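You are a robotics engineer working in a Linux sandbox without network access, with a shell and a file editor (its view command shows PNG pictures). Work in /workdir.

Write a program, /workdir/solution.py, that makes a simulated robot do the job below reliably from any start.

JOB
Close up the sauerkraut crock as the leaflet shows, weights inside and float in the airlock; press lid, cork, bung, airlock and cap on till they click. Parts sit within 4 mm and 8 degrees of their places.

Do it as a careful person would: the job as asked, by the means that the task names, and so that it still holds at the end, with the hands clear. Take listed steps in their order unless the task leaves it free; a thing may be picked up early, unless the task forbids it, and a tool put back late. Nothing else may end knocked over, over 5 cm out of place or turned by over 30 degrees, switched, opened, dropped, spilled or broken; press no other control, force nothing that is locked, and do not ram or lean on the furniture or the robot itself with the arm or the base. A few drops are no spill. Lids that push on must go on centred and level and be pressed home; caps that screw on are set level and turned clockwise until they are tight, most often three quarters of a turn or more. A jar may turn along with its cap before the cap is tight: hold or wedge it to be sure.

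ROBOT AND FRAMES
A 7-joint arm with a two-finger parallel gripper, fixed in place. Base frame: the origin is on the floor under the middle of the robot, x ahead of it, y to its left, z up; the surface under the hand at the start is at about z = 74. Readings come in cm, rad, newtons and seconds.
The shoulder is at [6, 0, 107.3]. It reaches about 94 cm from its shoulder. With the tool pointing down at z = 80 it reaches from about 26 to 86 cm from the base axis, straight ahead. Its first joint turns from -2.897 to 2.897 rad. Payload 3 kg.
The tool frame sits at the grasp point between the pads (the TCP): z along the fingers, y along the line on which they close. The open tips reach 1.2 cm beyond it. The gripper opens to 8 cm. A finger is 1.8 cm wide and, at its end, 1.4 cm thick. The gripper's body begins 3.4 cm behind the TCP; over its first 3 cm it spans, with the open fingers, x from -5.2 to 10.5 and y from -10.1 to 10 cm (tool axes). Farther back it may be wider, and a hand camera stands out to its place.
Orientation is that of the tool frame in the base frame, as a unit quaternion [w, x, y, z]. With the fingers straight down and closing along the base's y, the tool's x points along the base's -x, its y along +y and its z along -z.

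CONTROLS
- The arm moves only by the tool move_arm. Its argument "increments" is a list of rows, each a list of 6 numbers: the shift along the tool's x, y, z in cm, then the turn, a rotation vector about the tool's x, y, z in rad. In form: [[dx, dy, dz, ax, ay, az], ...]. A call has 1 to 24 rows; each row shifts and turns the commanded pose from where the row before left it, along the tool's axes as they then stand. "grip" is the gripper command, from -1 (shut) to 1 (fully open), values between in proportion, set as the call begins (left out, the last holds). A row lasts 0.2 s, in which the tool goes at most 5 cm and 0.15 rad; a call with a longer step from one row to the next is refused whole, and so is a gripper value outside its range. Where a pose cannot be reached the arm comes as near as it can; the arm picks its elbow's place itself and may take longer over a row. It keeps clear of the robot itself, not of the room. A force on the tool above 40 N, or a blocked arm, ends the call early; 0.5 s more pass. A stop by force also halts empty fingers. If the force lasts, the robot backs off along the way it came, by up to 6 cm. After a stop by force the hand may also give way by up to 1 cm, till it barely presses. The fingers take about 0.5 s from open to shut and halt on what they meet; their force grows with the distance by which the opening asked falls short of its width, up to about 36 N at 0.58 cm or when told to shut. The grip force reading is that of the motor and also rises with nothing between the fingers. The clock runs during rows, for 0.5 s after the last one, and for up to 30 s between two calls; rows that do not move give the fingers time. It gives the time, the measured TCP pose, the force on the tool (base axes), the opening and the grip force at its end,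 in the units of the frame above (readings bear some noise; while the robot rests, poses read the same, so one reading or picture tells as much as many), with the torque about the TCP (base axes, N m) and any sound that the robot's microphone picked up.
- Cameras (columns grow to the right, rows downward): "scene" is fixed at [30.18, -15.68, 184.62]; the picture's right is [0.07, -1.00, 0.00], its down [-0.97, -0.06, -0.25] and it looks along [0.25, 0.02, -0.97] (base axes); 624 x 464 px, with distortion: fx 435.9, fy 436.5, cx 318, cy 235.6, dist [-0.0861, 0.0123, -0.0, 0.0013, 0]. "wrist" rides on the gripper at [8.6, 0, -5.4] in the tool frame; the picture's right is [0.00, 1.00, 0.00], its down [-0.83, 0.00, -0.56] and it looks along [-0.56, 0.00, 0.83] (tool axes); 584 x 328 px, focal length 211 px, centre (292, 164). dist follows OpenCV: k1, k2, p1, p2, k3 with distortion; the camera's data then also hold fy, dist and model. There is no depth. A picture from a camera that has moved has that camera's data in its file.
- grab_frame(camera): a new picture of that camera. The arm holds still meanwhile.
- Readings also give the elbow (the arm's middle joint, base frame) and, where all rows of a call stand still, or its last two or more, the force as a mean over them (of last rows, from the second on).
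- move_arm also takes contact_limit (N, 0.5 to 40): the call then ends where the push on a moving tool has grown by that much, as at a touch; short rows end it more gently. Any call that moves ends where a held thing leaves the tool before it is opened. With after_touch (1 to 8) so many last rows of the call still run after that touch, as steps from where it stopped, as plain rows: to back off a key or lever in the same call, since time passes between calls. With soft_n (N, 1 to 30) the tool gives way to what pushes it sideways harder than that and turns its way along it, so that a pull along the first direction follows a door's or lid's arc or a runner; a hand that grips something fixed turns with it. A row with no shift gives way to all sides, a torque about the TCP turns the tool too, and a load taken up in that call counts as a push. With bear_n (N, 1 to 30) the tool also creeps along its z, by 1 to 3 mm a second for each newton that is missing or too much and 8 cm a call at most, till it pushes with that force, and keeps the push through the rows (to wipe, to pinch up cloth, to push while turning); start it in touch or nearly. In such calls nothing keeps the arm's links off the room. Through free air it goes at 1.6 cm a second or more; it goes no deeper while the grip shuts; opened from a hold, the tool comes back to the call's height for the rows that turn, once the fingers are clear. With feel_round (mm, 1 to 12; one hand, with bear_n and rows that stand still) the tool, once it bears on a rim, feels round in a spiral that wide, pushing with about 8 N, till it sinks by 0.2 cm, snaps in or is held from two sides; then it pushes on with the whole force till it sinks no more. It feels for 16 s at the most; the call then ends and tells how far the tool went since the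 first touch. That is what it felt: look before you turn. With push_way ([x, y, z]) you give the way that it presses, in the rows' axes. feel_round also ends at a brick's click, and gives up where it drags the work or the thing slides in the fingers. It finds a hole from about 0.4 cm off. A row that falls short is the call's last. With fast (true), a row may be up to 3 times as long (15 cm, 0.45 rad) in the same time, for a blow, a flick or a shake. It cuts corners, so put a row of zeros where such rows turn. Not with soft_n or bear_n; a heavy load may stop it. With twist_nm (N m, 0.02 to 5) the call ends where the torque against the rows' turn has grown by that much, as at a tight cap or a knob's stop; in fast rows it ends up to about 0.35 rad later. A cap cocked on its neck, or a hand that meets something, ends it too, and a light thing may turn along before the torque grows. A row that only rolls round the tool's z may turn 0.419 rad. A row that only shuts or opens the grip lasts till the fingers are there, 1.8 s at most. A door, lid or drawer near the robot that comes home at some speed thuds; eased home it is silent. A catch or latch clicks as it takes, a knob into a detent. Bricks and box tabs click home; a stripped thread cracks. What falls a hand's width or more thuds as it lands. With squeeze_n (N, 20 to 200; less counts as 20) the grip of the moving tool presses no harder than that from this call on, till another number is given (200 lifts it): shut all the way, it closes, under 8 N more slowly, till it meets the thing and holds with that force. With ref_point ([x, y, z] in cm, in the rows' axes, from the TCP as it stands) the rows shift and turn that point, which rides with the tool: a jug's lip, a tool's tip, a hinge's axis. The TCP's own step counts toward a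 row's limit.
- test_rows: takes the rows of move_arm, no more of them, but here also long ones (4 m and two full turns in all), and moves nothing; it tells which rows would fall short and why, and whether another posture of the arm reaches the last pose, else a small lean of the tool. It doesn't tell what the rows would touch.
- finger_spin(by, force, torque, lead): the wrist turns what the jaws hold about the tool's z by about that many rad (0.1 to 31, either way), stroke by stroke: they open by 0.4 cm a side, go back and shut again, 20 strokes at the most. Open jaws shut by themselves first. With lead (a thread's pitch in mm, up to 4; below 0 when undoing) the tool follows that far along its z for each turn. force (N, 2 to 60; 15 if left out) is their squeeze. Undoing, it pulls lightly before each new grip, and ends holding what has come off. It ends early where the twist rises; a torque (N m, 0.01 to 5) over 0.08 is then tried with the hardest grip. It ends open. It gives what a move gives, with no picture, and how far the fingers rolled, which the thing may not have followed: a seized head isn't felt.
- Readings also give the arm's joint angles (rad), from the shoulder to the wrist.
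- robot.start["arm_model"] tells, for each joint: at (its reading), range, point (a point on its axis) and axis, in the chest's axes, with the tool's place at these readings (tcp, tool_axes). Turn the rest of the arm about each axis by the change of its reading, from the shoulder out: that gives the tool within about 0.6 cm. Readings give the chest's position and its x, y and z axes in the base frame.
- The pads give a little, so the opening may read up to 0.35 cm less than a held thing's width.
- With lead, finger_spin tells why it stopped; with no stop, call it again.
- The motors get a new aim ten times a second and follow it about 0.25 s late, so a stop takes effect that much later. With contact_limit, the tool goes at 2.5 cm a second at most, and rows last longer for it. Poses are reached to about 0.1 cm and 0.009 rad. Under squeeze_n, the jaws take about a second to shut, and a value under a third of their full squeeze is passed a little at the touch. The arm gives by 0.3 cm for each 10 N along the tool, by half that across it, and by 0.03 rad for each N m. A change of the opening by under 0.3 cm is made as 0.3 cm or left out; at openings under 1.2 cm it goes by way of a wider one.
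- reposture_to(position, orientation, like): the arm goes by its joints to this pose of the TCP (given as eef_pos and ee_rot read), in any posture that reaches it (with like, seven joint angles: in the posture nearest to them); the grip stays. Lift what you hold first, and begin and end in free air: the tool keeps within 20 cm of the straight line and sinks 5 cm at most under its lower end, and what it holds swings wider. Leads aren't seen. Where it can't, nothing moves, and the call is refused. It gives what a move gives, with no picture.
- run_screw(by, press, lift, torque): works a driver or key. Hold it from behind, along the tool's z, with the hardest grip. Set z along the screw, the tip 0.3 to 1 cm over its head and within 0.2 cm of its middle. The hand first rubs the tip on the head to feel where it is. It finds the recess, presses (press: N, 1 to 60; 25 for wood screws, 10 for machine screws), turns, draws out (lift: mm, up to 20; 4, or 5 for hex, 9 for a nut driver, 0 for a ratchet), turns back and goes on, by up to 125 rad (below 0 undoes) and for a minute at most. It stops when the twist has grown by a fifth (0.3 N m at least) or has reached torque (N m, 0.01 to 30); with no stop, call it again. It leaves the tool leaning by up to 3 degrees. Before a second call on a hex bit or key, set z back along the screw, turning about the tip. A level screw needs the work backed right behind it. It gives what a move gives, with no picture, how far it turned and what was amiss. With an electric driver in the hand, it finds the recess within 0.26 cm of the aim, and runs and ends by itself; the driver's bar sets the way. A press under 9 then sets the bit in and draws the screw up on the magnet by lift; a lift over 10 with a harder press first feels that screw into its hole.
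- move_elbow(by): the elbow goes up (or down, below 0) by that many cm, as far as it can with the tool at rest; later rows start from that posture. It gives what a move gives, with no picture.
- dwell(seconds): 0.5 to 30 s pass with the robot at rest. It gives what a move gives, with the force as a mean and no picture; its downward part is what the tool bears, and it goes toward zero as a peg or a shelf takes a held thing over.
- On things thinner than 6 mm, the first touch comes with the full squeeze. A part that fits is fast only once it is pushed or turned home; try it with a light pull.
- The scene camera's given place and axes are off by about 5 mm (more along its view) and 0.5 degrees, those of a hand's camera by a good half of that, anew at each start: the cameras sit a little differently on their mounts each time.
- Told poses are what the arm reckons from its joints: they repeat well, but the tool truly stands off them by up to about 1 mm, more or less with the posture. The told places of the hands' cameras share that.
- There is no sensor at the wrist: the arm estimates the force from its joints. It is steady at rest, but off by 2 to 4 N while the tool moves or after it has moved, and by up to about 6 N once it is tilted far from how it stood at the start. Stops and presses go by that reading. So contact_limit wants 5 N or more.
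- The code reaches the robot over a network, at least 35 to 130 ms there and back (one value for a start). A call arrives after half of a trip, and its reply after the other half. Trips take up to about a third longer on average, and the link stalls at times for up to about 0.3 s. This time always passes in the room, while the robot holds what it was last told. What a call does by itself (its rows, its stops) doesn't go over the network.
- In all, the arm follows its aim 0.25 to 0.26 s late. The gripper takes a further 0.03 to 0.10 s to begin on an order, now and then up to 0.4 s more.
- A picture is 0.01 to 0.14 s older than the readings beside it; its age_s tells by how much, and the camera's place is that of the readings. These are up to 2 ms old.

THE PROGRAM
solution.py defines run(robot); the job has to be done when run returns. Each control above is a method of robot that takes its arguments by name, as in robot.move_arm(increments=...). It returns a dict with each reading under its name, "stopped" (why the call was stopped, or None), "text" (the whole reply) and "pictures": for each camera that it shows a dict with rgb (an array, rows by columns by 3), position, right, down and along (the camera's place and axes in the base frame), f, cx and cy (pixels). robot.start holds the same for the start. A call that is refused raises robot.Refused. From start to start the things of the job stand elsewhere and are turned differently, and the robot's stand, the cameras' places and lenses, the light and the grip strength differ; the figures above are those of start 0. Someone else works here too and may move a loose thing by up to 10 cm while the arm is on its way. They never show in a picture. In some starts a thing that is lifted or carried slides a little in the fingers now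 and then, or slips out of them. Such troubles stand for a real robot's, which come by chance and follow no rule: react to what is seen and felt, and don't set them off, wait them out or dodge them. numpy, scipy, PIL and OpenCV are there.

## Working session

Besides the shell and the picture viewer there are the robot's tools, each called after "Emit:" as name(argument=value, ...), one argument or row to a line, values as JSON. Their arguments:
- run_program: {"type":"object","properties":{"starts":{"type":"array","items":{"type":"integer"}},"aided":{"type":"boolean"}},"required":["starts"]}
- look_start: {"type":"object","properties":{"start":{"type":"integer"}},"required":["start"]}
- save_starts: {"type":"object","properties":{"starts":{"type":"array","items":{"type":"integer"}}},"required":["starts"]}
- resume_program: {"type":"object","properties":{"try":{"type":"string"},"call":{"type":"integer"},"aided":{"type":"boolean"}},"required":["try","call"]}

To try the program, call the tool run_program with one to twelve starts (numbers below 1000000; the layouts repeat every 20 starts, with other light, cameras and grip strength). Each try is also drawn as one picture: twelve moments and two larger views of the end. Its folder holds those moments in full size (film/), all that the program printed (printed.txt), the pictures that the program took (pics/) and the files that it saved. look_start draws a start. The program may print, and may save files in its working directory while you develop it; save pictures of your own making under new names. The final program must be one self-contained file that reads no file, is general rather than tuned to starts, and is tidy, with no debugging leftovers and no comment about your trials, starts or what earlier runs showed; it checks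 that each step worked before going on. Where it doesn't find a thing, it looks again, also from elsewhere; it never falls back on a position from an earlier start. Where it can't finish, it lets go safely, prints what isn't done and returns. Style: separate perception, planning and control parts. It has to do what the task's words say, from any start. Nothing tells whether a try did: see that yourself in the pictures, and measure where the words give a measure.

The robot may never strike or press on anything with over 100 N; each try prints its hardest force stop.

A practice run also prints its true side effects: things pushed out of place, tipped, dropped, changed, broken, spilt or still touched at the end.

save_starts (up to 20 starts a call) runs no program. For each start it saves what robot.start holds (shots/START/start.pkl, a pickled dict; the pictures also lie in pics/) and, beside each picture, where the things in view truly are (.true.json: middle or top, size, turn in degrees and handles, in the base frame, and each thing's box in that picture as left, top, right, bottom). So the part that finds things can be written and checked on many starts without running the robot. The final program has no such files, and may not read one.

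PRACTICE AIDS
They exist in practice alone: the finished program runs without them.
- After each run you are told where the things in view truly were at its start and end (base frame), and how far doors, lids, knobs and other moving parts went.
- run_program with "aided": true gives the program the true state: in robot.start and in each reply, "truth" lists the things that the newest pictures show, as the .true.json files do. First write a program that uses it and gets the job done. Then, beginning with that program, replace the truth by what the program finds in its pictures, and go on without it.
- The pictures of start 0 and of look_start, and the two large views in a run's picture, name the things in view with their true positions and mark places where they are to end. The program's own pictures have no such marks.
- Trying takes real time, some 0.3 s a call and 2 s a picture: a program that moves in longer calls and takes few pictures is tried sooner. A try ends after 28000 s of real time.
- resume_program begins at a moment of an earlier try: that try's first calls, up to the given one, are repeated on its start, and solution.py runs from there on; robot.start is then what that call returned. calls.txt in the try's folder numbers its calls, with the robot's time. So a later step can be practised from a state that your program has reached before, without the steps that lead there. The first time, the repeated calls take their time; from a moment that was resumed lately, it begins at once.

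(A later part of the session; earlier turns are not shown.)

```bash
cd /workdir && cat src/60_job.py
```

```text
# ======================================================================================
# The job
# ======================================================================================

ATTEMPTS = 10
TOUCHES, CORK_TOUCHES = 12, 4
PRESS_FORCE = 30

# Camera stations round the shoulder: distance, azimuth in degrees, height over the table, pitch.
FIRST_ROUND = ([(46, azimuth, 39, -0.45) for azimuth in (40, 62, 84)]
               + [(63, azimuth, 39, -0.2) for azimuth in range(88, -50, -19)]
               + [(46, azimuth, 39, -0.45) for azimuth in (-38, -12, 14)])
SECOND_ROUND = ([(36, azimuth, 34, -0.55) for azimuth in range(-45, 100, 24)]
                + [(54, azimuth, 30, -0.45) for azimuth in range(92, -55, -18)]
                + [(70, azimuth, 36, -0.1) for azimuth in range(-40, 95, 15)])


class Job:
    """The leaflet's steps, each checked before the next begins."""

    def __init__(self, robot):
        self.arm, self.kin = Arm(robot), Kinematics(robot.start)
        self.scene = Scene(self.kin.shoulder)
        self.planner = Planner(self.kin, self.arm.camera, self.scene)
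        self.scene.things["scene camera"] = Thing("camera", pose(robot.start["pictures"]["scene"]["position"]))
        rgb = robot.start["pictures"]["wrist"]["rgb"]
        self.first_view = View(self.arm.camera, self.arm.tool, self.arm.opening, rgb)
        self.part = self.taken = None

    # ---- getting about and looking

    def go_to(self, posture):
        for q in self.planner.route(self.arm.posture, posture, self.arm.opening):
            if not self.arm.swing(self.kin.forward(q[None])[0][0], q):
                raise Setback("the arm met something on its way")

    def rise(self):
        """Lifts the hand to where it passes over the things."""
        self.arm.move(self.planner.raised(self.arm.tool, self.scene.load))

    def tour(self, stations, views):
        """Adds a view from each station that lies safely over the table as far as it is known."""
        for out, azimuth, height, pitch in stations:
            posture = self.planner.station(out, azimuth * DEG, height, pitch, self.arm.opening)
            if posture is not None:
                self.go_to(posture)
                views.append(self.arm.look())
                self.scene.map_table(views)
        return views

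    def survey(self):
        """Calibrates the camera, and finds the table and the things on it."""
        self.scene.map_table([self.first_view])
        self.arm.open(1.5)
        views = self.tour(FIRST_ROUND, [self.first_view])
        calibrate(self.arm.camera, views)
        self.scene.search(SEARCH_ORDER, views)
        missing = [name for name in SEARCH_ORDER if name not in self.scene.things]
        if missing:
            self.scene.search(missing, self.tour(SECOND_ROUND, views))

    def views_of(self, name, thing, distances):
        """Looks at a thing from one side after another, and yields the views so far."""
        views = []
        for distance in distances:
            postures = (self.planner.viewpoint(name, thing, distance + farther, self.arm.opening, self.arm.posture,
                                               [view.eye for view in views]) for farther in (0, 8, 16))
            posture = next((each for each in postures if each is not None), None)
            if posture is not None:
                self.go_to(posture)
                views.append(self.arm.look())
                yield views

    def watch_crock(self):
        for views in self.views_of("crock", self.scene.things["crock"], (20, 30, 34, 38)):
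            if self.scene.locate("crock", views[-1:]) or (len(views) > 1 and self.scene.trace_crock(views[-1:])):
                return
        raise Setback("the crock is not to be seen")

    def seek(self, name, last_seen):
        """Finds a part again: round where it was last seen, then all over the table."""
        self.scene.things.pop(name, None)
        views = []
        for views in self.views_of(name, last_seen, (32, 32, 32) if last_seen else ()):
            self.scene.search([name], views, last_seen.middle)
            if name in self.scene.things:
                return
        for stations in (FIRST_ROUND, SECOND_ROUND):
            self.rise()
            self.scene.search([name], self.tour(stations, views))
            if name in self.scene.things:
                return
        raise Impasse(f"the {name} is nowhere to be seen")

    def watch(self, name):
        """A close view that bears out a part's pose, and those of the things round it."""
        doubted = []
        for _ in range(5):
            if name not in self.scene.things:
                self.seek(name, None)
            thing = self.scene.things[name]
            for views in self.views_of(name, thing, (24, 20)):
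                if self.scene.locate(name, views[-1:]):
                    self.check_neighbours(name, views[-1])
                    return views[-1]
            if any(norm(thing.middle - earlier.middle) < 2 for earlier in doubted):
                self.scene.mirages.append(thing)
            doubted.append(thing)
            self.seek(name, thing)
        raise Setback("it is not where it seemed to be")

    def check_neighbours(self, name, view):
        """Follows the things beside a part that are no longer where they were."""
        for other, thing in list(self.scene.things.items()):
            near = norm((thing.middle - self.scene.things[name].middle)[:2]) < 28
            if (other in SEARCH_ORDER and other != name and near
                    and view.share_shown(thing, self.scene.others(other)) > 0.8
                    and support(thing, [view], self.scene.others(other)) < 0.5 * FAIR_SUPPORT[thing.kind]):
                if other == "crock":
                    self.scene.trace_crock([view])
                elif not self.scene.locate(other, [view]):
                    self.scene.search([other], [view], thing.middle)

    # ---- taking parts

    def take(self, name, pick, view):
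        """Grasps and lifts a part that the view has shown."""
        arm, scene, planned = self.arm, self.scene, self.scene.things[name]
        arm.open(pick.grasp.opening)
        self.go_to(pick.way.posture)
        if not arm.move(pick.way.hover, 1.5):
            raise Setback("the hand met something over it")
        close = arm.look()
        if close.share_shown(planned, scene.others(name)) > 0.3 and not scene.locate(name, [view, close], 0.5):
            raise Setback("it has moved")
        correction = scene.things[name].pose @ inv(planned.pose)
        if angle_between(scene.things[name].pose[:3, 2], planned.pose[:3, 2]) > 0.3:
            raise Setback("it lies the other way round")
        goal = correction @ pick.way.goal
        arm.move(between(goal, correction @ pick.way.hover, 0.12), 0.5, contact_limit=8)
        arm.move(goal, 0.15, contact_limit=8)
        if apart(arm.tool, goal)[0] > 0.6:
            arm.move(correction @ pick.way.hover, 1.0)
            raise Setback("the fingers could not get to it")
        arm.grasp(gently=name in SMALL)
        if not -0.7 < arm.opening - pick.grasp.width < (0.5 if pick.grasp.style else 2.5):
            arm.open(pick.grasp.opening)
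            arm.move(correction @ pick.way.hover, 1.0)
            raise Setback("the fingers missed it")
        held = inv(arm.tool) @ goal @ pick.grasp.held
        scene.load = Thing(kind_of(name), shifted(held, (pick.grasp.held[1, 3] - held[1, 3]) * Y))
        self.taken = scene.things.pop(name)
        arm.shift(1.5 * Z, 0.4)
        arm.move(shifted(pick.way.hover, max(arm.tool[2, 3] - pick.way.hover[2, 3], 0) * Z), 1.0)
        arm.move(self.planner.carrying(arm.tool, arm.opening), 1.0)

    def let_go(self, name, opening):
        """Opens the jaws and draws them up and off the part."""
        self.scene.things[name], self.scene.load = self.scene.load.moved(self.arm.tool), None
        self.arm.open(opening)
        self.arm.back_off()
        self.rise()

    def lay_down(self, name, way, opening):
        self.go_to(way.posture)
        self.arm.move(way.hover, 1.5)
        self.arm.touch_down(2.3)
        self.let_go(name, opening)
        self.scene.things[name] = self.scene.things[name].at_rest(TABLE)

    def park(self, name, view, picks):
        """Moves a part to a free spot within easy reach."""
        plan = self.planner.parking(name, picks)
        if plan is None:
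            raise Setback("the hand can't get at it")
        pick, way = plan
        self.take(name, pick, view)
        self.lay_down(name, way, pick.grasp.opening)

    def roll(self, name, way, end):
        """Rolls a lying part a little way with the fingertips."""
        self.arm.open(0.0)
        self.go_to(way.posture)
        self.arm.move(way.hover, 1.0)
        self.arm.move(way.goal, 0.15, contact_limit=12)
        self.arm.move(end, 0.25, contact_limit=20)
        self.arm.back_off()
        self.rise()
        self.scene.things[name] = self.scene.things[name].moved(pose((end - way.goal)[:3, 3] / 2))

    def size_up(self, name):
        """A close view of a part and the picks for it. One that is hard to reach is first rolled nearer."""
        for rolled in range(6):
            view = self.watch(name)
            picks = self.planner.picks(name, self.scene.things[name], self.arm.posture)
            is_in_reach = picks and picks[0].cost < 5 + rolled
            stroke = None if is_in_reach else self.planner.stroke(name, self.arm.posture)
            if stroke is None:
                return view, picks
            self.roll(name, *stroke)
        raise Setback("it doesn't roll nearer")

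    def fetch(self, name):
        """Takes a part in a grip in which it can be fitted, by way of a better spot if need be."""
        for parked in range(3):
            view, picks = self.size_up(name)
            direct = self.planner.direct_pick(name, picks)
            if direct and (parked or direct.cost < picks[0].cost + 5):
                return self.take(name, direct, view)
            self.park(name, view, picks)
        raise Setback("it can't be gripped as it has to be fitted")

    # ---- fitting parts

    def look_at_load(self):
        view = self.arm.look()
        if not self.scene.follow_load(view):
            raise Setback("it has turned in the fingers")
        return view

    def line_up(self, name):
        """Brings the part in the hand to just over its rim; tells how it is turned on its seat."""
        arm, scene = self.arm, self.scene
        for _ in range(3):
            self.look_at_load()
            way, spin = self.planner.fitting(name, scene.load, arm.opening, arm.posture)
            if not np.isfinite(way.cost):
                raise Setback("the hand can't bring it to its place in this grip")
            sight = Sight(arm.camera, way.hover, arm.opening)
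            blind = len(seen_edges(scene.things["crock"], sight, [scene.load.moved(way.hover)])[0]) < 80
            if blind:
                self.watch_crock()
            self.go_to(way.posture)
            for height in (entry_depth(name) + 2.5, entry_depth(name) + 0.8):
                arm.move(self.hand_over_seat(name, spin, height), 1.0)
                view = self.look_at_load()
                if not blind and not scene.locate("crock", [view], 0.4):
                    self.rise()
                    self.watch_crock()
                    break
            else:
                return spin
        raise Setback("the crock doesn't stay put")

    def hand_over_seat(self, name, spin, height):
        return shifted(self.scene.seat(name, spin), (FALLS.get(name, 0.0) + height) * Z) @ inv(self.scene.load.pose)

    def height_left(self, name):
        """How far the part in the hand still has to go down."""
        foot = self.scene.load.moved(self.arm.tool).pose
        return foot[2, 3] - self.scene.seat(name)[2, 3] - FALLS.get(name, 0.0)

    def feel_for_hole(self, name, spin):
        """Lowers the part in the hand gently, at one spot after another, till it goes in; tells whether it did."""
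        arm, seat = self.arm, self.hand_over_seat(name, spin, 0.0)
        hole = Hole(*FUNNELS[kind_of(name)], entry_depth(name))
        if name in CLICKS:
            arm.grasp()
        for _ in range(CORK_TOUCHES if name == "cork" else TOUCHES):
            aim = shifted(seat, hole.likeliest())
            arm.move(shifted(aim, (hole.rim + 0.25) * Z), 0.2)
            arm.move(shifted(aim, max(hole.rim - 1.5, 0.0 if name in FALLS else -0.5) * Z), 0.08, contact_limit=6)
            if hole.note_touch(arm.tool[:3, 3] - seat[:3, 3]) or arm.has_clicked:
                return True
            arm.shift((hole.rim + 0.25 - hole.touches[-1][2]) * Z, 0.3)
        return False

    def send_home(self, name):
        """Takes a part that has entered its hole the rest of the way; tells whether it may be let go.
        The cork turns over in the pads when it is pushed, so the fingertips press it afterwards."""
        if name in CLICKS:
            if name != "cork":
                self.arm.press(PRESS_FORCE)
            return True
        self.arm.touch_down(self.height_left(name) + (0.0 if name in FALLS else 0.6))
        return self.height_left(name) < 0.9

    def insert(self, name):
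        """Puts the part in the hand in its place. Each miss turns the cork a little, so it is soon taken anew."""
        for _ in range(1 if name == "cork" else 3):
            if self.feel_for_hole(name, self.line_up(name)) and self.send_home(name):
                return
            self.arm.shift((entry_depth(name) + 1 - self.height_left(name)) * Z, 0.5)
            self.rise()
            self.watch_crock()
        raise Setback("it doesn't go in")

    def thumb_press(self, name):
        """Presses a part that sits loose in its place with the fingertips."""
        opening = {"lid": 2.0, "airlock": 1.6}.get(name, 0.0)
        way = self.planner.thumb_press(name, opening, self.arm.posture)
        if np.isfinite(way.cost):
            self.arm.open(opening)
            self.go_to(way.posture)
            self.arm.move(way.hover, 1.0)
            if self.arm.touch_down(2.5):
                self.arm.press(PRESS_FORCE)
            self.arm.back_off()
            self.rise()

    def inspect(self, name, has_fallen=False):
        """Looks at a part that was let go or has fallen over its place, and finds it again if it isn't there."""
        scene, seen = self.scene, False
        for views in self.views_of(name, scene.things[name], (18, 22)):
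            if name != "lid":
                scene.locate("crock", views)
            seen = scene.locate_on_seat(name, views)
            if seen and has_fallen and name not in CLICKS:
                seen = stands_out(scene.things[name], views[-1], scene.others(name), scene.things["crock"])
            if seen and scene.is_placed(name, 1.0, 1 + (name in FALLS)):
                return
        if not seen and not self.arm.has_clicked:
            self.seek(name, scene.things[name].at_rest(TABLE))

    def secure(self, name):
        """Whether a part is in its place, and has clicked if it should; presses on it if need be."""
        self.inspect(name)
        if name not in CLICKS:
            return self.scene.is_placed(name, 0.7, 1 + (name in FALLS))
        for _ in range(2):
            if not self.arm.has_clicked and self.scene.is_placed(name, 1.0, 3):
                self.thumb_press(name)
                self.inspect(name)
        return self.arm.has_clicked

    def fit(self, name):
        """One step of the leaflet."""
        for again in range(3):
            if again or not self.scene.is_placed(name, 1.0):
                self.fetch(name)
                self.insert(name)
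                self.let_go(name, self.arm.opening + SLACK)
                self.scene.things[name] = self.scene.things[name].moved(pose(-FALLS.get(name, 0.0) * Z))
            if self.secure(name):
                self.arm.has_clicked = False
                return self.scene.note_fitted(name)
            print(f"The {name} doesn't sit right.")
        raise Setback("it won't sit in its place")

    def clear_way(self, name):
        self.park(name, *self.size_up(name))

    # ---- setbacks

    def recover(self, name):
        """Lays down what the hand still holds, or finds what has fallen from it."""
        arm, scene = self.arm, self.scene
        if scene.load and arm.holds:
            self.rise()
            for way, _ in self.planner.lay_downs(name, scene.load, self.taken, arm.opening + SLACK, arm.posture):
                return self.lay_down(name, way, arm.opening + SLACK)
            raise Impasse(f"there is no room to lay the {name} down")
        if scene.load:
            fallen = scene.things[name] = scene.load.moved(arm.tool)
            scene.load = None
            self.rise()
            if norm((fallen.middle - scene.things["crock"].middle)[:2]) < 8:
                scene.things[name] = Thing(fallen.kind, scene.nearest_seat(name))
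                self.inspect(name, has_fallen=True)
            else:
                self.seek(name, fallen.at_rest(TABLE))
        self.rise()

    def persist(self, step, name):
        """Does a step with a part, anew after each setback; tells whether it was done."""
        self.part = name
        for again in range(ATTEMPTS):
            try:
                if again:
                    self.recover(name)
                step(name)
                return True
            except Setback as setback:
                print(f"The {name}: {setback}.")
        return False

    def give_up(self):
        """Leaves the hand empty and clear of things."""
        with contextlib.suppress(Setback, Impasse):
            self.recover(self.part)
        with contextlib.suppress(Setback):
            if self.scene.load:
                self.arm.touch_down(self.arm.tool[2, 3] - TABLE)
                self.let_go(self.part, self.arm.opening + SLACK)

    def run(self):
        names = list(SEATS)
        try:
            self.survey()
            for index, name in enumerate(names):
                for later in names[index + 1:] if name in CLICKS else ():
                    if later in self.scene.things and self.planner.gets_harder(later, self.arm.posture):
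                        self.persist(self.clear_way, later)
                if not self.persist(self.fit, name):
                    raise Impasse(f"the {name} could not be fitted")
            print("The crock is closed.")
        except (Setback, Impasse) as reason:
            self.give_up()
            print(f"Stopped: {reason}. Not fitted: {', '.join(names[len(self.scene.fitted):])}.")


def run(robot):
    Job(robot).run()
```

Emit:
run_program(
  starts=[48,51,52,53,54,55,56,57,58,59,60,61],
  aided=true,
)

```text
start 48: the program ran to its end; ended at 536 s after 379 calls; force stops 0; side effects: none; picture: runs/032_start48/film.png
truly, at the start (base frame, cm): sauerkraut crock middle [71.2, -8.3, 80.0], turned 11.0 degrees; cabbage plate middle [67.9, -33.1, 76.1], turned 156.0 degrees; crock weight middle [54.0, -53.1, 75.6], turned -14.0 degrees; crock weight middle [48.7, -15.4, 75.6], turned 96.0 degrees; airlock float middle [58.9, -7.4, 75.5], turned 76.0 degrees; crock lid middle [65.9, 11.5, 75.8], turned -99.0 degrees; cork middle [56.4, 28.8, 74.9], turned -1.0 degrees; rubber bung middle [35.7, 15.9, 75.5], turned -165.0 degrees; airlock middle [49.1, 16.1, 75.8], turned 20.0 degrees; airlock cap middle [40.6, 0.8, 74.6], turned 42.0 degrees
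truly, at the end (base frame, cm): sauerkraut crock middle [71.2, -8.3, 80.0], turned 11.0 degrees; crock lid middle [71.2, -8.3, 87.0], turned -119.0 degrees; cork middle [68.8, -12.6, 88.4], turned -134.0 degrees; rubber bung middle [71.2, -8.3, 88.8], turned 150.0 degrees; airlock middle [71.2, -8.3, 92.5], turned -142.0 degrees; airlock cap middle [71.2, -8.3, 96.3], turned 27.0 degrees; leaflet middle [93.0, -33.1, 87.3], turned -86.0 degrees; airlock stand middle [72.0, 26.0, 75.3], turned -90.0 degrees
The float: it lies the other way round.
The crock is closed.
calls 379 pics 66 clock 535.7

start 51: the program ran to its end; ended at 636 s after 413 calls; force stops 0; side effects: none; picture: runs/032_start51/film.png
truly, at the start (base frame, cm): sauerkraut crock middle [67.5, -2.7, 80.0], turned 4.0 degrees; cabbage plate middle [46.8, -24.8, 76.1], turned -46.0 degrees; crock weight middle [71.6, -45.0, 75.6], turned 143.0 degrees; crock weight middle [73.3, -22.4, 75.6], turned 43.0 degrees; airlock float middle [60.6, 8.9, 75.5], turned -63.0 degrees; crock lid middle [74.8, 18.9, 75.8], turned -24.0 degrees; cork middle [46.8, 8.9, 74.9], turned 62.0 degrees; rubber bung middle [67.1, 50.6, 75.5], turned 57.0 degrees; airlock middle [89.3, 26.1, 75.8], turned 0.0 degrees; airlock cap middle [52.6, 27.4, 74.6], turned -75.0 degrees
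truly, at the end (base frame, cm): sauerkraut crock middle [67.5, -2.7, 80.0], turned 4.0 degrees; crock lid middle [67.5, -2.7, 87.0], turned -120.0 degrees; cork middle [65.1, -6.9, 88.4], turned -150.0 degrees; airlock middle [67.5, -2.7, 92.5], turned 67.0 degrees; airlock cap middle [67.5, -2.7, 96.3], turned -104.0 degrees; leaflet middle [93.8, -16.0, 87.3], turned -87.0 degrees
The crock is closed.
calls 413 pics 66 clock 636.3

start 52: the program ran to its end; ended at 631 s after 447 calls; force stops 0; side effects: none; picture: runs/032_start52/film.png
truly, at the start (base frame, cm): sauerkraut crock middle [58.2, 7.2, 80.0], turned 87.0 degrees; cabbage plate middle [55.8, -12.6, 76.1], turned -134.0 degrees; crock weight middle [70.0, -27.8, 75.6], turned -1.0 degrees; crock weight middle [72.3, -2.1, 75.6], turned -95.0 degrees; airlock float middle [84.2, 11.1, 75.5], turned -142.0 degrees; crock lid middle [47.5, 31.1, 75.8], turned -100.0 degrees; cork middle [53.5, 47.1, 74.9], turned 3.0 degrees; rubber bung middle [58.6, 45.6, 75.5], turned -108.0 degrees; airlock middle [64.6, 20.3, 75.8], turned 77.0 degrees; airlock cap middle [91.1, 23.2, 74.6], turned 39.0 degrees
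truly, at the end (base frame, cm): sauerkraut crock middle [58.2, 7.2, 80.0], turned 87.0 degrees; crock lid middle [58.2, 7.2, 87.0], turned -135.0 degrees; cork middle [54.7, 3.7, 88.4], turned -88.0 degrees; airlock middle [58.2, 7.2, 92.5], turned 138.0 degrees; airlock cap middle [58.2, 7.2, 96.3], turned -95.0 degrees; airlock stand middle [72.0, 41.0, 75.3], turned -90.0 degrees
The second weight: the fingers missed it.
The crock is closed.
calls 447 pics 75 clock 630.6

start 53: the program ran to its end; ended at 512 s after 375 calls; force stops 0; side effects: none; picture: runs/032_start53/film.png
truly, at the start (base frame, cm): sauerkraut crock middle [65.3, -2.4, 80.0], turned -93.0 degrees; cabbage plate middle [64.5, -22.1, 76.1], turned 82.0 degrees; crock weight middle [65.4, -41.5, 75.6], turned -104.0 degrees; crock weight middle [79.9, 22.6, 75.6], turned -112.0 degrees; airlock float middle [56.9, 20.1, 75.5], turned -106.0 degrees; crock lid middle [42.6, 17.6, 75.8], turned -61.0 degrees; cork middle [58.9, 11.6, 74.9], turned -103.0 degrees; rubber bung middle [70.5, 19.1, 75.5], turned -25.0 degrees; airlock middle [72.2, 47.2, 75.8], turned -162.0 degrees; airlock cap middle [47.8, 36.9, 74.6], turned 136.0 degrees
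truly, at the end (base frame, cm): sauerkraut crock middle [65.3, -2.4, 80.0], turned -93.0 degrees; crock lid middle [65.3, -2.4, 87.0], turned -120.0 degrees; cork middle [62.9, -6.6, 88.4], turned -111.0 degrees; rubber bung middle [65.3, -2.4, 88.8], turned -40.0 degrees; airlock middle [65.3, -2.4, 92.5], turned 51.0 degrees; airlock cap middle [65.3, -2.4, 96.3], turned 91.0 degrees; leaflet middle [94.1, -20.3, 87.3], turned -97.0 degrees
The crock is closed.
calls 375 pics 67 clock 512.4

start 54: the program ran to its end; ended at 630 s after 400 calls; force stops 0; side effects: none; picture: runs/032_start54/film.png
truly, at the start (base frame, cm): sauerkraut crock middle [84.5, 10.5, 80.0], turned -90.0 degrees; cabbage plate middle [45.3, -18.5, 76.1], turned -168.0 degrees; crock weight middle [59.6, -49.6, 75.6], turned 135.0 degrees; crock weight middle [74.0, -24.6, 75.6], turned 83.0 degrees; airlock float middle [58.3, 11.5, 75.5], turned -123.0 degrees; crock lid middle [53.8, -1.3, 75.8], turned -175.0 degrees; cork middle [47.6, 14.3, 74.9], turned -123.0 degrees; rubber bung middle [52.8, 34.4, 75.5], turned 70.0 degrees; airlock middle [85.1, 23.5, 75.8], turned -93.0 degrees; airlock cap middle [70.5, 13.3, 74.6], turned -147.0 degrees
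truly, at the end (base frame, cm): sauerkraut crock middle [84.5, 10.5, 80.0], turned -90.0 degrees; crock lid middle [84.5, 10.5, 87.0], turned -165.0 degrees; cork middle [79.8, 9.3, 88.4], turned 136.0 degrees; airlock cap middle [84.5, 10.5, 96.3], turned -144.0 degrees; airlock stand middle [72.0, 26.0, 75.3], turned -90.0 degrees
The crock is closed.
calls 400 pics 65 clock 629.4

start 55: the program ran to its end; ended at 629 s after 409 calls; force stops 0; side effects: none; picture: runs/032_start55/film.png
truly, at the start (base frame, cm): sauerkraut crock middle [58.7, 37.5, 80.0], turned -45.0 degrees; cabbage plate middle [67.7, 22.8, 76.1], turned 27.0 degrees; crock weight middle [74.5, 7.3, 75.6], turned 18.0 degrees; crock weight middle [78.8, 37.4, 75.6], turned 145.0 degrees; crock lid middle [44.9, 52.7, 75.8], turned -152.0 degrees; cork middle [22.6, 65.0, 74.9], turned -130.0 degrees; rubber bung middle [25.2, 53.7, 75.5], turned 119.0 degrees; airlock middle [66.4, 58.0, 75.8], turned 2.0 degrees; airlock cap middle [32.9, 61.5, 74.6], turned 98.0 degrees
truly, at the end (base frame, cm): sauerkraut crock middle [58.7, 37.5, 80.0], turned -45.0 degrees; crock lid middle [58.7, 37.5, 87.0], turned -164.0 degrees; cork middle [54.0, 36.2, 88.4], turned 148.0 degrees; airlock cap middle [58.7, 37.5, 96.3], turned 65.0 degrees; leaflet middle [93.8, 45.6, 87.3], turned -43.0 degrees
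The crock is closed.
calls 409 pics 67 clock 628.9

start 56: the program ran to its end; ended at 649 s after 453 calls; force stops 0; side effects: none; picture: runs/032_start56/film.png
truly, at the start (base frame, cm): sauerkraut crock middle [64.8, -10.2, 80.0], turned -91.0 degrees; cabbage plate middle [57.0, -27.9, 76.1], turned -79.0 degrees; crock weight middle [63.3, -45.8, 75.6], turned 39.0 degrees; crock weight middle [72.8, -31.6, 75.6], turned -75.0 degrees; airlock float middle [64.4, 37.8, 75.5], turned -76.0 degrees; crock lid middle [71.3, 7.6, 75.8], turned 2.0 degrees; cork middle [57.1, 6.4, 74.9], turned 178.0 degrees; rubber bung middle [58.9, 33.1, 75.5], turned -103.0 degrees; airlock middle [83.9, 19.7, 75.8], turned 87.0 degrees; airlock cap middle [43.0, 5.5, 74.6], turned -144.0 degrees
truly, at the end (base frame, cm): sauerkraut crock middle [64.8, -10.2, 80.0], turned -91.0 degrees; airlock float middle [64.8, -10.3, 94.1], turned -126.0 degrees; crock lid middle [64.8, -10.2, 87.0], turned -120.0 degrees; cork middle [62.3, -14.4, 88.4], turned -151.0 degrees; rubber bung middle [64.8, -10.2, 88.8], turned -148.0 degrees; airlock middle [64.8, -10.2, 92.5], turned -67.0 degrees; airlock cap middle [64.8, -10.2, 96.3], turned -158.0 degrees; leaflet middle [92.5, -31.3, 87.3], turned -83.0 degrees
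The cork: it doesn't go in.
The crock is closed.
calls 453 pics 72 clock 649.1

start 57: the program ran to its end; ended at 596 s after 410 calls; force stops 0; side effects: none; picture: runs/032_start57/film.png
truly, at the start (base frame, cm): sauerkraut crock middle [59.8, -1.3, 80.0], turned 107.0 degrees; cabbage plate middle [62.3, -40.4, 76.1], turned 136.0 degrees; crock weight middle [76.6, -38.8, 75.6], turned -90.0 degrees; crock weight middle [71.4, -22.7, 75.6], turned -89.0 degrees; airlock float middle [83.1, -0.2, 75.5], turned -128.0 degrees; crock lid middle [51.8, 36.9, 75.8], turned 23.0 degrees; cork middle [44.7, 11.4, 74.9], turned 101.0 degrees; rubber bung middle [65.6, 25.9, 75.5], turned -94.0 degrees; airlock middle [78.5, -9.9, 75.8], turned 42.0 degrees; airlock cap middle [84.9, 8.7, 74.6], turned 57.0 degrees
truly, at the end (base frame, cm): sauerkraut crock middle [59.8, -1.3, 80.0], turned 107.0 degrees; crock lid middle [59.8, -1.3, 87.0], turned -120.0 degrees; cork middle [57.3, -5.6, 88.4], turned -150.0 degrees; airlock middle [59.8, -1.3, 92.5], turned -58.0 degrees; airlock cap middle [59.8, -1.3, 96.3], turned 43.0 degrees; airlock stand middle [72.0, 26.0, 75.3], turned -90.0 degrees
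The float: it has moved.
The crock is closed.
calls 410 pics 70 clock 596.0

start 58: the program ran to its end; ended at 524 s after 367 calls; force stops 0; side effects: none; picture: runs/032_start58/film.png
truly, at the start (base frame, cm): sauerkraut crock middle [64.7, -5.0, 80.0], turned 88.0 degrees; cabbage plate middle [43.0, -1.3, 76.1], turned -56.0 degrees; crock weight middle [67.7, -40.9, 75.6], turned -74.0 degrees; crock weight middle [41.7, -22.1, 75.6], turned -153.0 degrees; airlock float middle [56.9, 31.3, 75.5], turned 51.0 degrees; crock lid middle [79.4, 14.1, 75.8], turned -95.0 degrees; cork middle [60.1, 43.7, 74.9], turned 124.0 degrees; rubber bung middle [58.0, 24.4, 75.5], turned 51.0 degrees; airlock middle [42.0, 32.5, 75.8], turned -140.0 degrees; airlock cap middle [76.4, 42.5, 74.6], turned 144.0 degrees
truly, at the end (base frame, cm): crock lid middle [64.7, -5.0, 87.0], turned -120.0 degrees; cork middle [62.3, -9.2, 88.4], turned -70.0 degrees; airlock cap middle [64.7, -5.0, 96.3], turned 100.0 degrees; leaflet middle [93.9, -19.0, 87.3], turned -91.0 degrees
The crock is closed.
calls 367 pics 64 clock 523.8

start 59: the program ran to its end; ended at 797 s after 520 calls; force stops 0; side effects: none; picture: runs/032_start59/film.png
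truly, at the start (base frame, cm): sauerkraut crock middle [67.5, -12.9, 80.0], turned 7.0 degrees; cabbage plate middle [50.8, -35.0, 76.1], turned 75.0 degrees; crock weight middle [69.2, -48.1, 75.6], turned -152.0 degrees; crock weight middle [51.7, -18.3, 75.6], turned -104.0 degrees; airlock float middle [46.1, 5.6, 75.5], turned 18.0 degrees; crock lid middle [84.0, 17.4, 75.8], turned -88.0 degrees; cork middle [55.1, -4.9, 74.9], turned -74.0 degrees; rubber bung middle [36.7, 19.0, 75.5], turned -2.0 degrees; airlock middle [64.7, -0.8, 75.8], turned -94.0 degrees; airlock cap middle [80.7, 34.6, 74.6], turned 172.0 degrees; airlock stand middle [72.0, 31.0, 75.3], turned -90.0 degrees
truly, at the end (base frame, cm): sauerkraut crock middle [67.5, -12.9, 80.0], turned 7.0 degrees; crock lid middle [67.5, -12.9, 87.0], turned -119.0 degrees; cork middle [65.1, -17.2, 88.4], turned -149.0 degrees; rubber bung middle [67.5, -12.9, 88.8], turned 1.0 degrees; airlock middle [67.5, -12.9, 92.5], turned 152.0 degrees; airlock cap middle [67.5, -12.9, 96.3], turned 125.0 degrees; leaflet middle [93.2, -16.6, 87.3], turned -91.0 degrees
The second weight: it slipped out of the fingers.
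The cork: it doesn't go in.
The airlock: it slipped out of the fingers.
The crock is closed.
calls 520 pics 91 clock 796.6

start 60: the program ran to its end; ended at 691 s after 502 calls; force stops 0; side effects: none; picture: runs/032_start60/film.png
truly, at the start (base frame, cm): sauerkraut crock middle [44.9, -11.8, 80.0], turned -174.0 degrees; cabbage plate middle [66.7, -22.7, 76.1], turned -179.0 degrees; crock weight middle [53.0, -42.1, 75.6], turned 24.0 degrees; crock weight middle [84.9, -1.8, 75.6], turned -61.0 degrees; airlock float middle [63.8, 32.9, 75.5], turned 179.0 degrees; crock lid middle [66.4, 7.0, 75.8], turned -91.0 degrees; cork middle [78.4, 15.8, 74.9], turned -17.0 degrees; rubber bung middle [54.0, 11.8, 75.5], turned 134.0 degrees; airlock middle [91.8, 13.9, 75.8], turned 124.0 degrees; airlock cap middle [44.5, 10.3, 74.6], turned 118.0 degrees
truly, at the end (base frame, cm): sauerkraut crock middle [44.9, -11.8, 80.0], turned -174.0 degrees; airlock float middle [45.1, -11.8, 94.1], turned 105.0 degrees; crock lid middle [44.9, -11.8, 87.0], turned -150.0 degrees; cork middle [40.6, -14.2, 88.4], turned -127.0 degrees; airlock middle [44.9, -11.8, 92.5], turned 21.0 degrees; airlock cap middle [44.5, 10.3, 74.6], turned 118.0 degrees
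The first weight: it has moved.
The cork: it doesn't go in.
Stopped: the float is nowhere to be seen. Not fitted: float, cap.
calls 502 pics 93 clock 691.0

start 61: the program ran to its end; ended at 677 s after 428 calls; force stops 0; side effects: none; picture: runs/032_start61/film.png
truly, at the start (base frame, cm): sauerkraut crock middle [46.3, 53.5, 80.0], turned -45.0 degrees; cabbage plate middle [40.7, 34.9, 76.1], turned 125.0 degrees; crock weight middle [65.4, 22.3, 75.6], turned -64.0 degrees; crock weight middle [63.4, 43.5, 75.6], turned -67.0 degrees; airlock float middle [14.7, 45.1, 75.5], turned 94.0 degrees; crock lid middle [27.6, 47.5, 75.8], turned 135.0 degrees; cork middle [1.8, 69.2, 74.9], turned -88.0 degrees; rubber bung middle [3.9, 57.4, 75.5], turned 133.0 degrees; airlock middle [58.4, 71.0, 75.8], turned 32.0 degrees; airlock cap middle [11.0, 83.9, 74.6], turned -19.0 degrees
truly, at the end (base frame, cm): sauerkraut crock middle [46.3, 53.5, 80.0], turned -45.0 degrees; crock lid middle [46.3, 53.5, 87.0], turned 165.0 degrees; cork middle [41.6, 54.8, 88.4], turned 132.0 degrees; rubber bung middle [46.3, 53.5, 88.8], turned 57.0 degrees; airlock middle [46.3, 53.5, 92.5], turned 164.0 degrees; airlock cap middle [46.3, 53.5, 96.3], turned -54.0 degrees
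The crock is closed.
calls 428 pics 69 clock 677.0
```

```bash
cd /workdir/dev && python chk.py 032; grep -n -i float ../runs/032_start60/trace.txt | tail -40
```

```text
032 s48 ok  al0 bg0 ck0 cp0 fl1 lid0 pl1 w1-2 w21 dyaw 0.0 snaps 5 pecks  thumb 1 park 0
032 s51 ok  al0 bg0 ck-1 cp0 fl1 lid0 pl1 w1-1 w21 dyaw -1.0 snaps 5 pecks bu2 thumb 1 park 1
032 s52 ok  al0 bg0 ck0 cp0 fl0 lid0 pl1 w12 w2-0 dyaw 0.0 snaps 5 pecks  thumb 1 park 2
032 s53 ok  al0 bg0 ck-1 cp0 fl1 lid0 pl0 w1-0 w2-0 dyaw -1.0 snaps 5 pecks  thumb 1 park 0
032 s54 ok  al0 bg0 ck-0 cp0 fl1 lid0 pl1 w1-0 w21 dyaw 0.0 snaps 5 pecks  thumb 1 park 1
032 s55 ok  al0 bg0 ck-0 cp0 fl3 lid0 pl2 w1-0 w21 dyaw -1.0 snaps 5 pecks ai4 ca2 thumb 1 park 1
032 s56 ok  al0 bg0 ck-0 cp0 fl1 lid0 pl0 w1-0 w2-1 dyaw 0.0 snaps 5 pecks co4,1 thumb 1 park 1
032 s57 ok  al0 bg0 ck1 cp0 fl1 lid0 pl0 w1-0 w2-0 dyaw 0.0 snaps 5 pecks  thumb 1 park 1
032 s58 ok  al0 bg0 ck-1 cp0 fl2 lid0 pl1 w11 w2-0 dyaw 0.0 snaps 5 pecks  thumb 1 park 0
032 s59 ok  al0 bg0 ck0 cp0 fl1 lid0 pl0 w11 w2-0 dyaw 1.0 snaps 5 pecks co4,1 thumb 1 park 1
032 s60 BAD ['cp'] al0 bg0 ck0 cp221/-217 fl2 lid0 pl0 w1-0 w2-0 dyaw 0.0 snaps 4 pecks co4,1 thumb 1 park 0
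032 s61 ok  al0 bg0 ck-0 cp0 fl0 lid0 pl0 w1-1 w2-0 dyaw 0.0 snaps 5 pecks  thumb 1 park 1
32:                float at [63.75 32.82 75.5 ] err [-0.05 -0.08  0.  ] tilt 0.0/0 yaw 0/179.0
250: 161  232.3 < picks float (0s) [0.33 0.34 0.37]
312: 199  282.5 < picks float (0s) [0.32 0.32 0.35]
474: 309  430.0 < picks float (0s) [0.39 0.39 0.42]
533: 344  478.1 < picks float (0s) [0.29 0.3  0.32]
601: 388  538.7 > fit float
602: 388  538.7   > fetch float
603: 388  538.7     > size_up float
604: 388  538.7       > watch float
607: 391  542.4         < locate float (0s) True at [63.79 32.86 75.5 ] err [-0.01 -0.04  0.  ] tilt 0.0/0 yaw 0/179.0 sup [0.68] n [24]
608: 391  542.4         > check_neighbours float
609: 391  542.4       < picks float (0s) [0.18 0.2  0.22]
610: 391  542.4     < direct_pick float (0s) 0.9 [-12.   0.]
611: 391  542.4     > take float
616: 396  550.0       < locate float (0s) True at [63.81 32.83 75.5 ] err [ 0.01 -0.07  0.  ] tilt 0.0/0 yaw 0/179.0 sup [0.68 0.82] n [24, 84]
624: 403  560.9   > insert float
625: 403  560.9     > line_up float
638: 413  570.1     < line_up float (1s) 1.5707963267948992 left 2.60
639: 413  570.1     > feel_for_hole float
643: 415  576.9     > send_home float
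645: 416  578.1   < insert float (1s) None left 0.01
646: 416  578.1   > let_go float
650: 419  581.9   > secure float
651: 419  581.9     > inspect float
655: 422  584.1       < locate_on_seat float (0s) False at [ 44.96 -11.81  94.06] err [-0.14 -0.01 -0.04] tilt 0.3/0 yaw -61/105.0 off [0.09 0.01 0.02] sup [0.17] n [69]
659: 425  587.3       < locate_on_seat float (0s) False at [ 44.96 -11.81  94.06] err [-0.14 -0.01 -0.04] tilt 0.3/0 yaw -61/105.0 off [0.1  0.02 0.01] sup [0.17 0.15] n [69, 53]
660: 425  587.3       > seek float
664:                float NONE
669:                float NONE
676:                float NONE
700:                float NONE
726:                float NONE
727: 501  682.7         !! Impasse the float is nowhere to be seen
728: 501  682.7       !! Impasse the float is nowhere to be seen
729: 501  682.7     !! Impasse the float is nowhere to be seen
730: 501  682.7   !! Impasse the float is nowhere to be seen
732: 501  682.7   > recover float
```

```bash
cd /workdir && cat src/35_scene.py src/47_hole.py src/50_arm.py
```

```text
SEARCH_ORDER = ["crock", "lid", "plate", "stand", "first weight", "second weight", "airlock", "cap", "bung", "float",
                "cork"]
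SHIFT_ALLOWED, TURN_ALLOWED = 0.33, 6.5 * DEG  # a little less than the job allows


class Scene:
    """What is known of the table, of the things on it and of the part in the hand."""

    def __init__(self, shoulder):
        self.shoulder = shoulder
        self.things, self.fitted, self.mirages = {}, [], []
        self.table = self.hue = self.load = None

    def others(self, *names):
        return [thing for name, thing in self.things.items() if name not in names]

    def in_the_way(self, name, tool):
        """Whatever may hide the named thing from a hand at that pose."""
        return self.others(name) + ([self.load.moved(tool)] if self.load else [])

    def seat(self, name, spin=0.0):
        return self.things["crock"].pose @ SEATS[name] @ pose(R=rot(spin * Z))

    def nearest_seat(self, name):
        """A part's place, turned as the part is wherever that is free."""
        spin = heading((inv(self.seat(name)) @ self.things[name].pose)[:3, 0])
        return self.seat(name, 0.0 if name == "second weight" else spin)

    def is_placed(self, name, height, leeway=1):
        """Whether a part is within leeway times the tolerances of its place, and within that height of it."""
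        if name not in self.things:
            return False
        offset = inv(self.nearest_seat(name)) @ self.things[name].pose
        middle = SHAPES[kind_of(name)].middle
        shift = apply(offset, middle) - middle
        return (norm(shift[:2]) < leeway * SHIFT_ALLOWED and abs(shift[2]) < height
                and norm(rotvec(offset[:3, :3])) < leeway * TURN_ALLOWED)

    def note_fitted(self, name):
        """Counts a part as one with the crock from now on."""
        crock = self.things["crock"].pose
        if name in SETS_HEADING and name in self.things:
            crock = self.nearest_seat(name) @ inv(SEATS[name])
            crock = shifted(crock, (self.things[name].pose[:3, 3] - crock[:3, 3]) * [1, 1, 0] * (name == "lid"))
        self.fitted = self.fitted + [name]
        self.things.pop(name, None)
        self.things["crock"] = crock_with(self.fitted, crock)

    def foreseen(self, name):
        """The scene as it will be when that part's turn comes."""
        later = copy.copy(self)
        later.things = dict(self.things)
        for earlier in list(SEATS)[len(self.fitted):list(SEATS).index(name)]:
            later.things.pop(earlier, None)
            later.note_fitted(earlier)
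        return later

    def whole_table(self, views):
        return TopView(views, self.hue, self.shoulder + (35, 15, 0), 85)

    def map_table(self, views):
        """Takes the table's colour and outline from the views."""
        self.hue = table_hue(views)
        table = find_table(self.whole_table(views))
        self.table = table if self.table is None else hull_of(np.vstack([self.table, table]))

    def search(self, names, views, around=None):
        """Looks in the views for the named things, all over the table or round a place."""
        top = self.whole_table(views) if around is None else TopView(views, self.hue, around, 24)
        if around is None and "leaflet" not in self.things:
            leaflet = find_leaflet(top, self.shoulder)
            if leaflet:
                self.things["leaflet"] = leaflet
        for name in sorted(names, key=SEARCH_ORDER.index):
            allowed = (depth_within(self.table, top.cells) > 1) & (norm(top.cells - self.shoulder, axis=2) < 108)
            for other in self.others(name, "scene camera"):
                allowed &= depth_within(hull_of(other.points), top.cells) < 0
            for mirage in self.mirages:
                if mirage.kind == kind_of(name):
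                    allowed &= norm((top.cells - mirage.middle)[..., :2], axis=2) > 2
            thing = find(kind_of(name), top, self.others(name), allowed)
            if thing:
                self.things[name] = thing

    def locate(self, name, views, shift=1.0):
        """Corrects a thing's pose by the views, if they show it within shift of there."""
        known, others = self.things[name], self.in_the_way(name, views[-1].tool)
        thing, fit = match(known, views, others, shift, min(0.9 / known.shape.reach, 0.35))
        if name == "crock":
            thing = likelier(refine(known, views, others, UNMOVED), thing, views, others)
        else:
            fit -= tint_fine(thing, views, others, self.hue)
        if min(fit, support(thing, views[-1:], others) + 0.1) < FAIR_SUPPORT[thing.kind]:
            return False
        self.things[name] = thing
        return True

    def trace_crock(self, views):
        """Finds the crock, with whatever is on it, where it may have been pushed to."""
        crock, others = self.things["crock"], self.in_the_way("crock", views[-1].tool)
        self.things["crock"] = scan(scan(crock, views, others, 12, 0), views, others, 0.5, np.pi * crock.has_heading)
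        if not self.locate("crock", views):
            self.things["crock"] = crock
        return self.things["crock"] is not crock

    def follow_load(self, view):
        """Corrects the pose of the part in the hand, which may have slid out along its axis or, if it is held
        from the side, across it; tells whether the view shows it so. No slide is sought along the line of
        sight, since none would show."""
        thing, axes, others = self.load.moved(view.tool), view.tool[:3, :3], self.others()
        along = thing.pose[:3, 2]
        out = along if abs(axes[:, 2] @ along) > 0.66 else unit(axes[:, 2] - along * (axes[:, 2] @ along))
        slid = scan(thing, [view], others, 0.9, 0, np.c_[out, 0 * X, Z])
        spread = BY_THE_HEAD if thing.kind == "cork" else IN_HAND
        kept, slid = (refine(each, [view], others, spread, axes) for each in (thing, slid))
        thing = max(kept, likelier(kept, slid, [view], others),
                    key=lambda each: own_support(each, view, others, self.things["crock"]))
        self.load = thing.moved(inv(view.tool))
        return support(thing, [view], others) > 0.1

    def locate_on_seat(self, name, views):
        """Corrects the pose of a part that was let go in its place, if the views show it there."""
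        known, others = self.things[name], self.others(name)
        sunk = known.moved(pose((self.seat(name)[2, 3] - known.pose[2, 3]) * Z))
        thing = refine(known, views, others, ON_SEAT)
        for guess in (known, sunk):
            found = refine(scan(guess, views, others, 0.6, 0.15 * known.has_heading), views, others, ON_SEAT)
            thing = likelier(thing, found, views, others)
        if support(thing, views, others) < 0.8 * FAIR_SUPPORT[thing.kind]:
            return False
        self.things[name] = thing
        return True

# How each kind meets its rim: how far off the middle it still slides in, and how wide the bevels are.
# The cork gives way in the pads, so that its bevel can't be felt.
FUNNELS = {"plate": (0.3, 0.2), "weight": (0.4, 0.2), "lid": (0.1, 0.2), "cork": (0.2, 0.0), "bung": (0.1, 0.25),
           "airlock": (0.05, 0.25), "float": (0.4, 0.2), "cap": (0.1, 0.2)}


class Hole:
    """Where a hole lies, judged by the heights at which a part has touched down round it. Places count
    from where the part was expected to come to rest."""

    PLACES = grid((0.9, 0.03), (0.9, 0.03), (0, 1))
    AIM_ERROR, TOUCH_ERROR, RIM_ERROR = 0.15, 0.04, 0.2

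    def __init__(self, play, bevel, rim):
        self.play, self.bevel, self.expected_rim, self.rim = play, bevel, rim, rim
        self.touches = []

    def note_touch(self, place):
        """Takes in a touch; tells whether it lies deep enough to be inside."""
        self.touches.append(place)
        self.rim = max(self.rim, place[2])
        return place[2] < max(self.expected_rim - 0.43, self.rim - 0.48, 0.2)

    def likeliest(self):
        misfit = np.sum(self.PLACES ** 2, axis=1) / self.AIM_ERROR ** 2
        if self.touches:
            touches, trust = np.array(self.touches), (self.TOUCH_ERROR / self.RIM_ERROR) ** 2
            off = norm(self.PLACES[:, None, :2] - touches[:, :2], axis=2) - self.play
            rims = touches[:, 2] + np.clip(self.bevel - off, 0, self.bevel)
            rim = (rims.sum(axis=1) + trust * self.expected_rim) / (len(touches) + trust)
            scatter = np.sum((rims - rim[:, None]) ** 2, axis=1) + trust * (rim - self.expected_rim) ** 2
            misfit += scatter / self.TOUCH_ERROR ** 2 + 8 * np.sum(off < 0, axis=1)
        return self.PLACES[misfit.argmin()]
# ======================================================================================
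# Control
# ======================================================================================


class Setback(Exception):
    """A step went wrong and is to be tried anew."""


class Impasse(Exception):
    """The job can't be finished."""


def tool_pose(reading):
    return pose(reading["eef_pos"], Rotation.from_quat(np.roll(reading["ee_rot"], -1)).as_matrix())


class Arm:
    """The arm, its gripper and its camera."""

    STILL = [0.0] * 6

    def __init__(self, robot):
        self.robot, self.lost_below, self.has_clicked, self.has_pressed = robot, 0.0, False, False
        self.note(robot.start)
        self.camera = Camera(robot.start["pictures"]["wrist"], self.tool)

    @property
    def holds(self):
        return self.lost_below > 0

    def note(self, reply):
        """Takes in a reply's readings; tells whether the call was stopped."""
        self.tool, self.posture = tool_pose(reply), np.array(reply["joint angles"])
        self.opening = reply["gripper_width"]
        self.has_clicked |= any(line.startswith("heard") and ("snap" in line or "click" in line)
                                for line in reply["text"].splitlines())
        if self.holds and (self.opening < self.lost_below or "left the tool" in str(reply["stopped"])):
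            self.lost_below = 0.0
            raise Setback("it slipped out of the fingers")
        return bool(reply["stopped"])

    def move(self, goal, step=2.5, **options):
        """Goes straight to a pose, by step cm a row; tells whether it got there unhindered."""
        distance, angle = apart(self.tool, goal)
        left = int(max(distance / step, angle / 0.1)) + 1
        while left:
            poses = [between(self.tool, goal, k / left) for k in range(min(left, 24) + 1)]
            steps = [inv(a) @ b for a, b in zip(poses, poses[1:])]
            rows = [[float(v) for v in (*each[:3, 3], *rotvec(each[:3, :3]))] for each in steps]
            if self.note(self.robot.move_arm(increments=rows, **options)):
                return False
            left -= len(rows)
        return True

    def shift(self, by, step=2.5, **options):
        return self.move(shifted(self.tool, by), step, **options)

    def swing(self, tool, posture):
        """Goes by the joints to a pose in free air; tells whether it got there unhindered."""
        orientation = np.roll(Rotation.from_matrix(tool[:3, :3]).as_quat(), 1)
        try:
            return not self.note(self.robot.reposture_to(
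                position=tool[:3, 3].tolist(), orientation=orientation.tolist(), like=posture.tolist()))
        except self.robot.Refused:
            return self.move(tool)

    def set_jaws(self, width, **options):
        self.note(self.robot.move_arm(increments=[self.STILL], grip=float(np.clip(width / 4 - 1, -1, 1)), **options))

    def open(self, width):
        self.lost_below = 0.0
        self.set_jaws(width)

    def grasp(self, gently=False):
        """Shuts the jaws on a part. A gentle grip stays just under the part's width, since jaws that go
        on closing shoot a small tapered part away once it slips."""
        self.lost_below = 0.0
        self.set_jaws(0.0, squeeze_n=20 if gently else 200)
        width, asked = self.opening, 0.0
        if gently and width > 1.5:
            asked = width - 0.3
            self.set_jaws(asked)
        self.lost_below = asked + 0.3 * (width - asked) + 0.01

    def touch_down(self, depth):
        """Lowers the hand gently by at most depth; tells whether it met something. The force reading
        drifts, so a touch counts only if the next push gets no further."""
        goal, height = shifted(self.tool, -depth * Z), np.inf
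        while not self.move(goal, 0.15, contact_limit=7):
            if height - self.tool[2, 3] < 0.15:
                return True
            height = self.tool[2, 3]
        return False

    def press(self, force):
        """Bears straight down with that force."""
        down, self.has_pressed = (self.tool[:3, :3].T @ -Z).tolist(), True
        self.note(self.robot.move_arm(increments=[self.STILL] * 10, bear_n=force, push_way=down))

    def back_off(self):
        """Lifts the hand off a part. A press leaves the commanded pose too low; one long row makes up for it."""
        self.shift(4 * Z, 4.5 if self.has_pressed else 0.8)
        self.has_pressed = False

    def look(self):
        self.note(self.robot.dwell(seconds=0.5))
        rgb = self.robot.grab_frame(camera="wrist")["pictures"]["wrist"]["rgb"]
        return View(self.camera, self.tool, self.opening, rgb)
```

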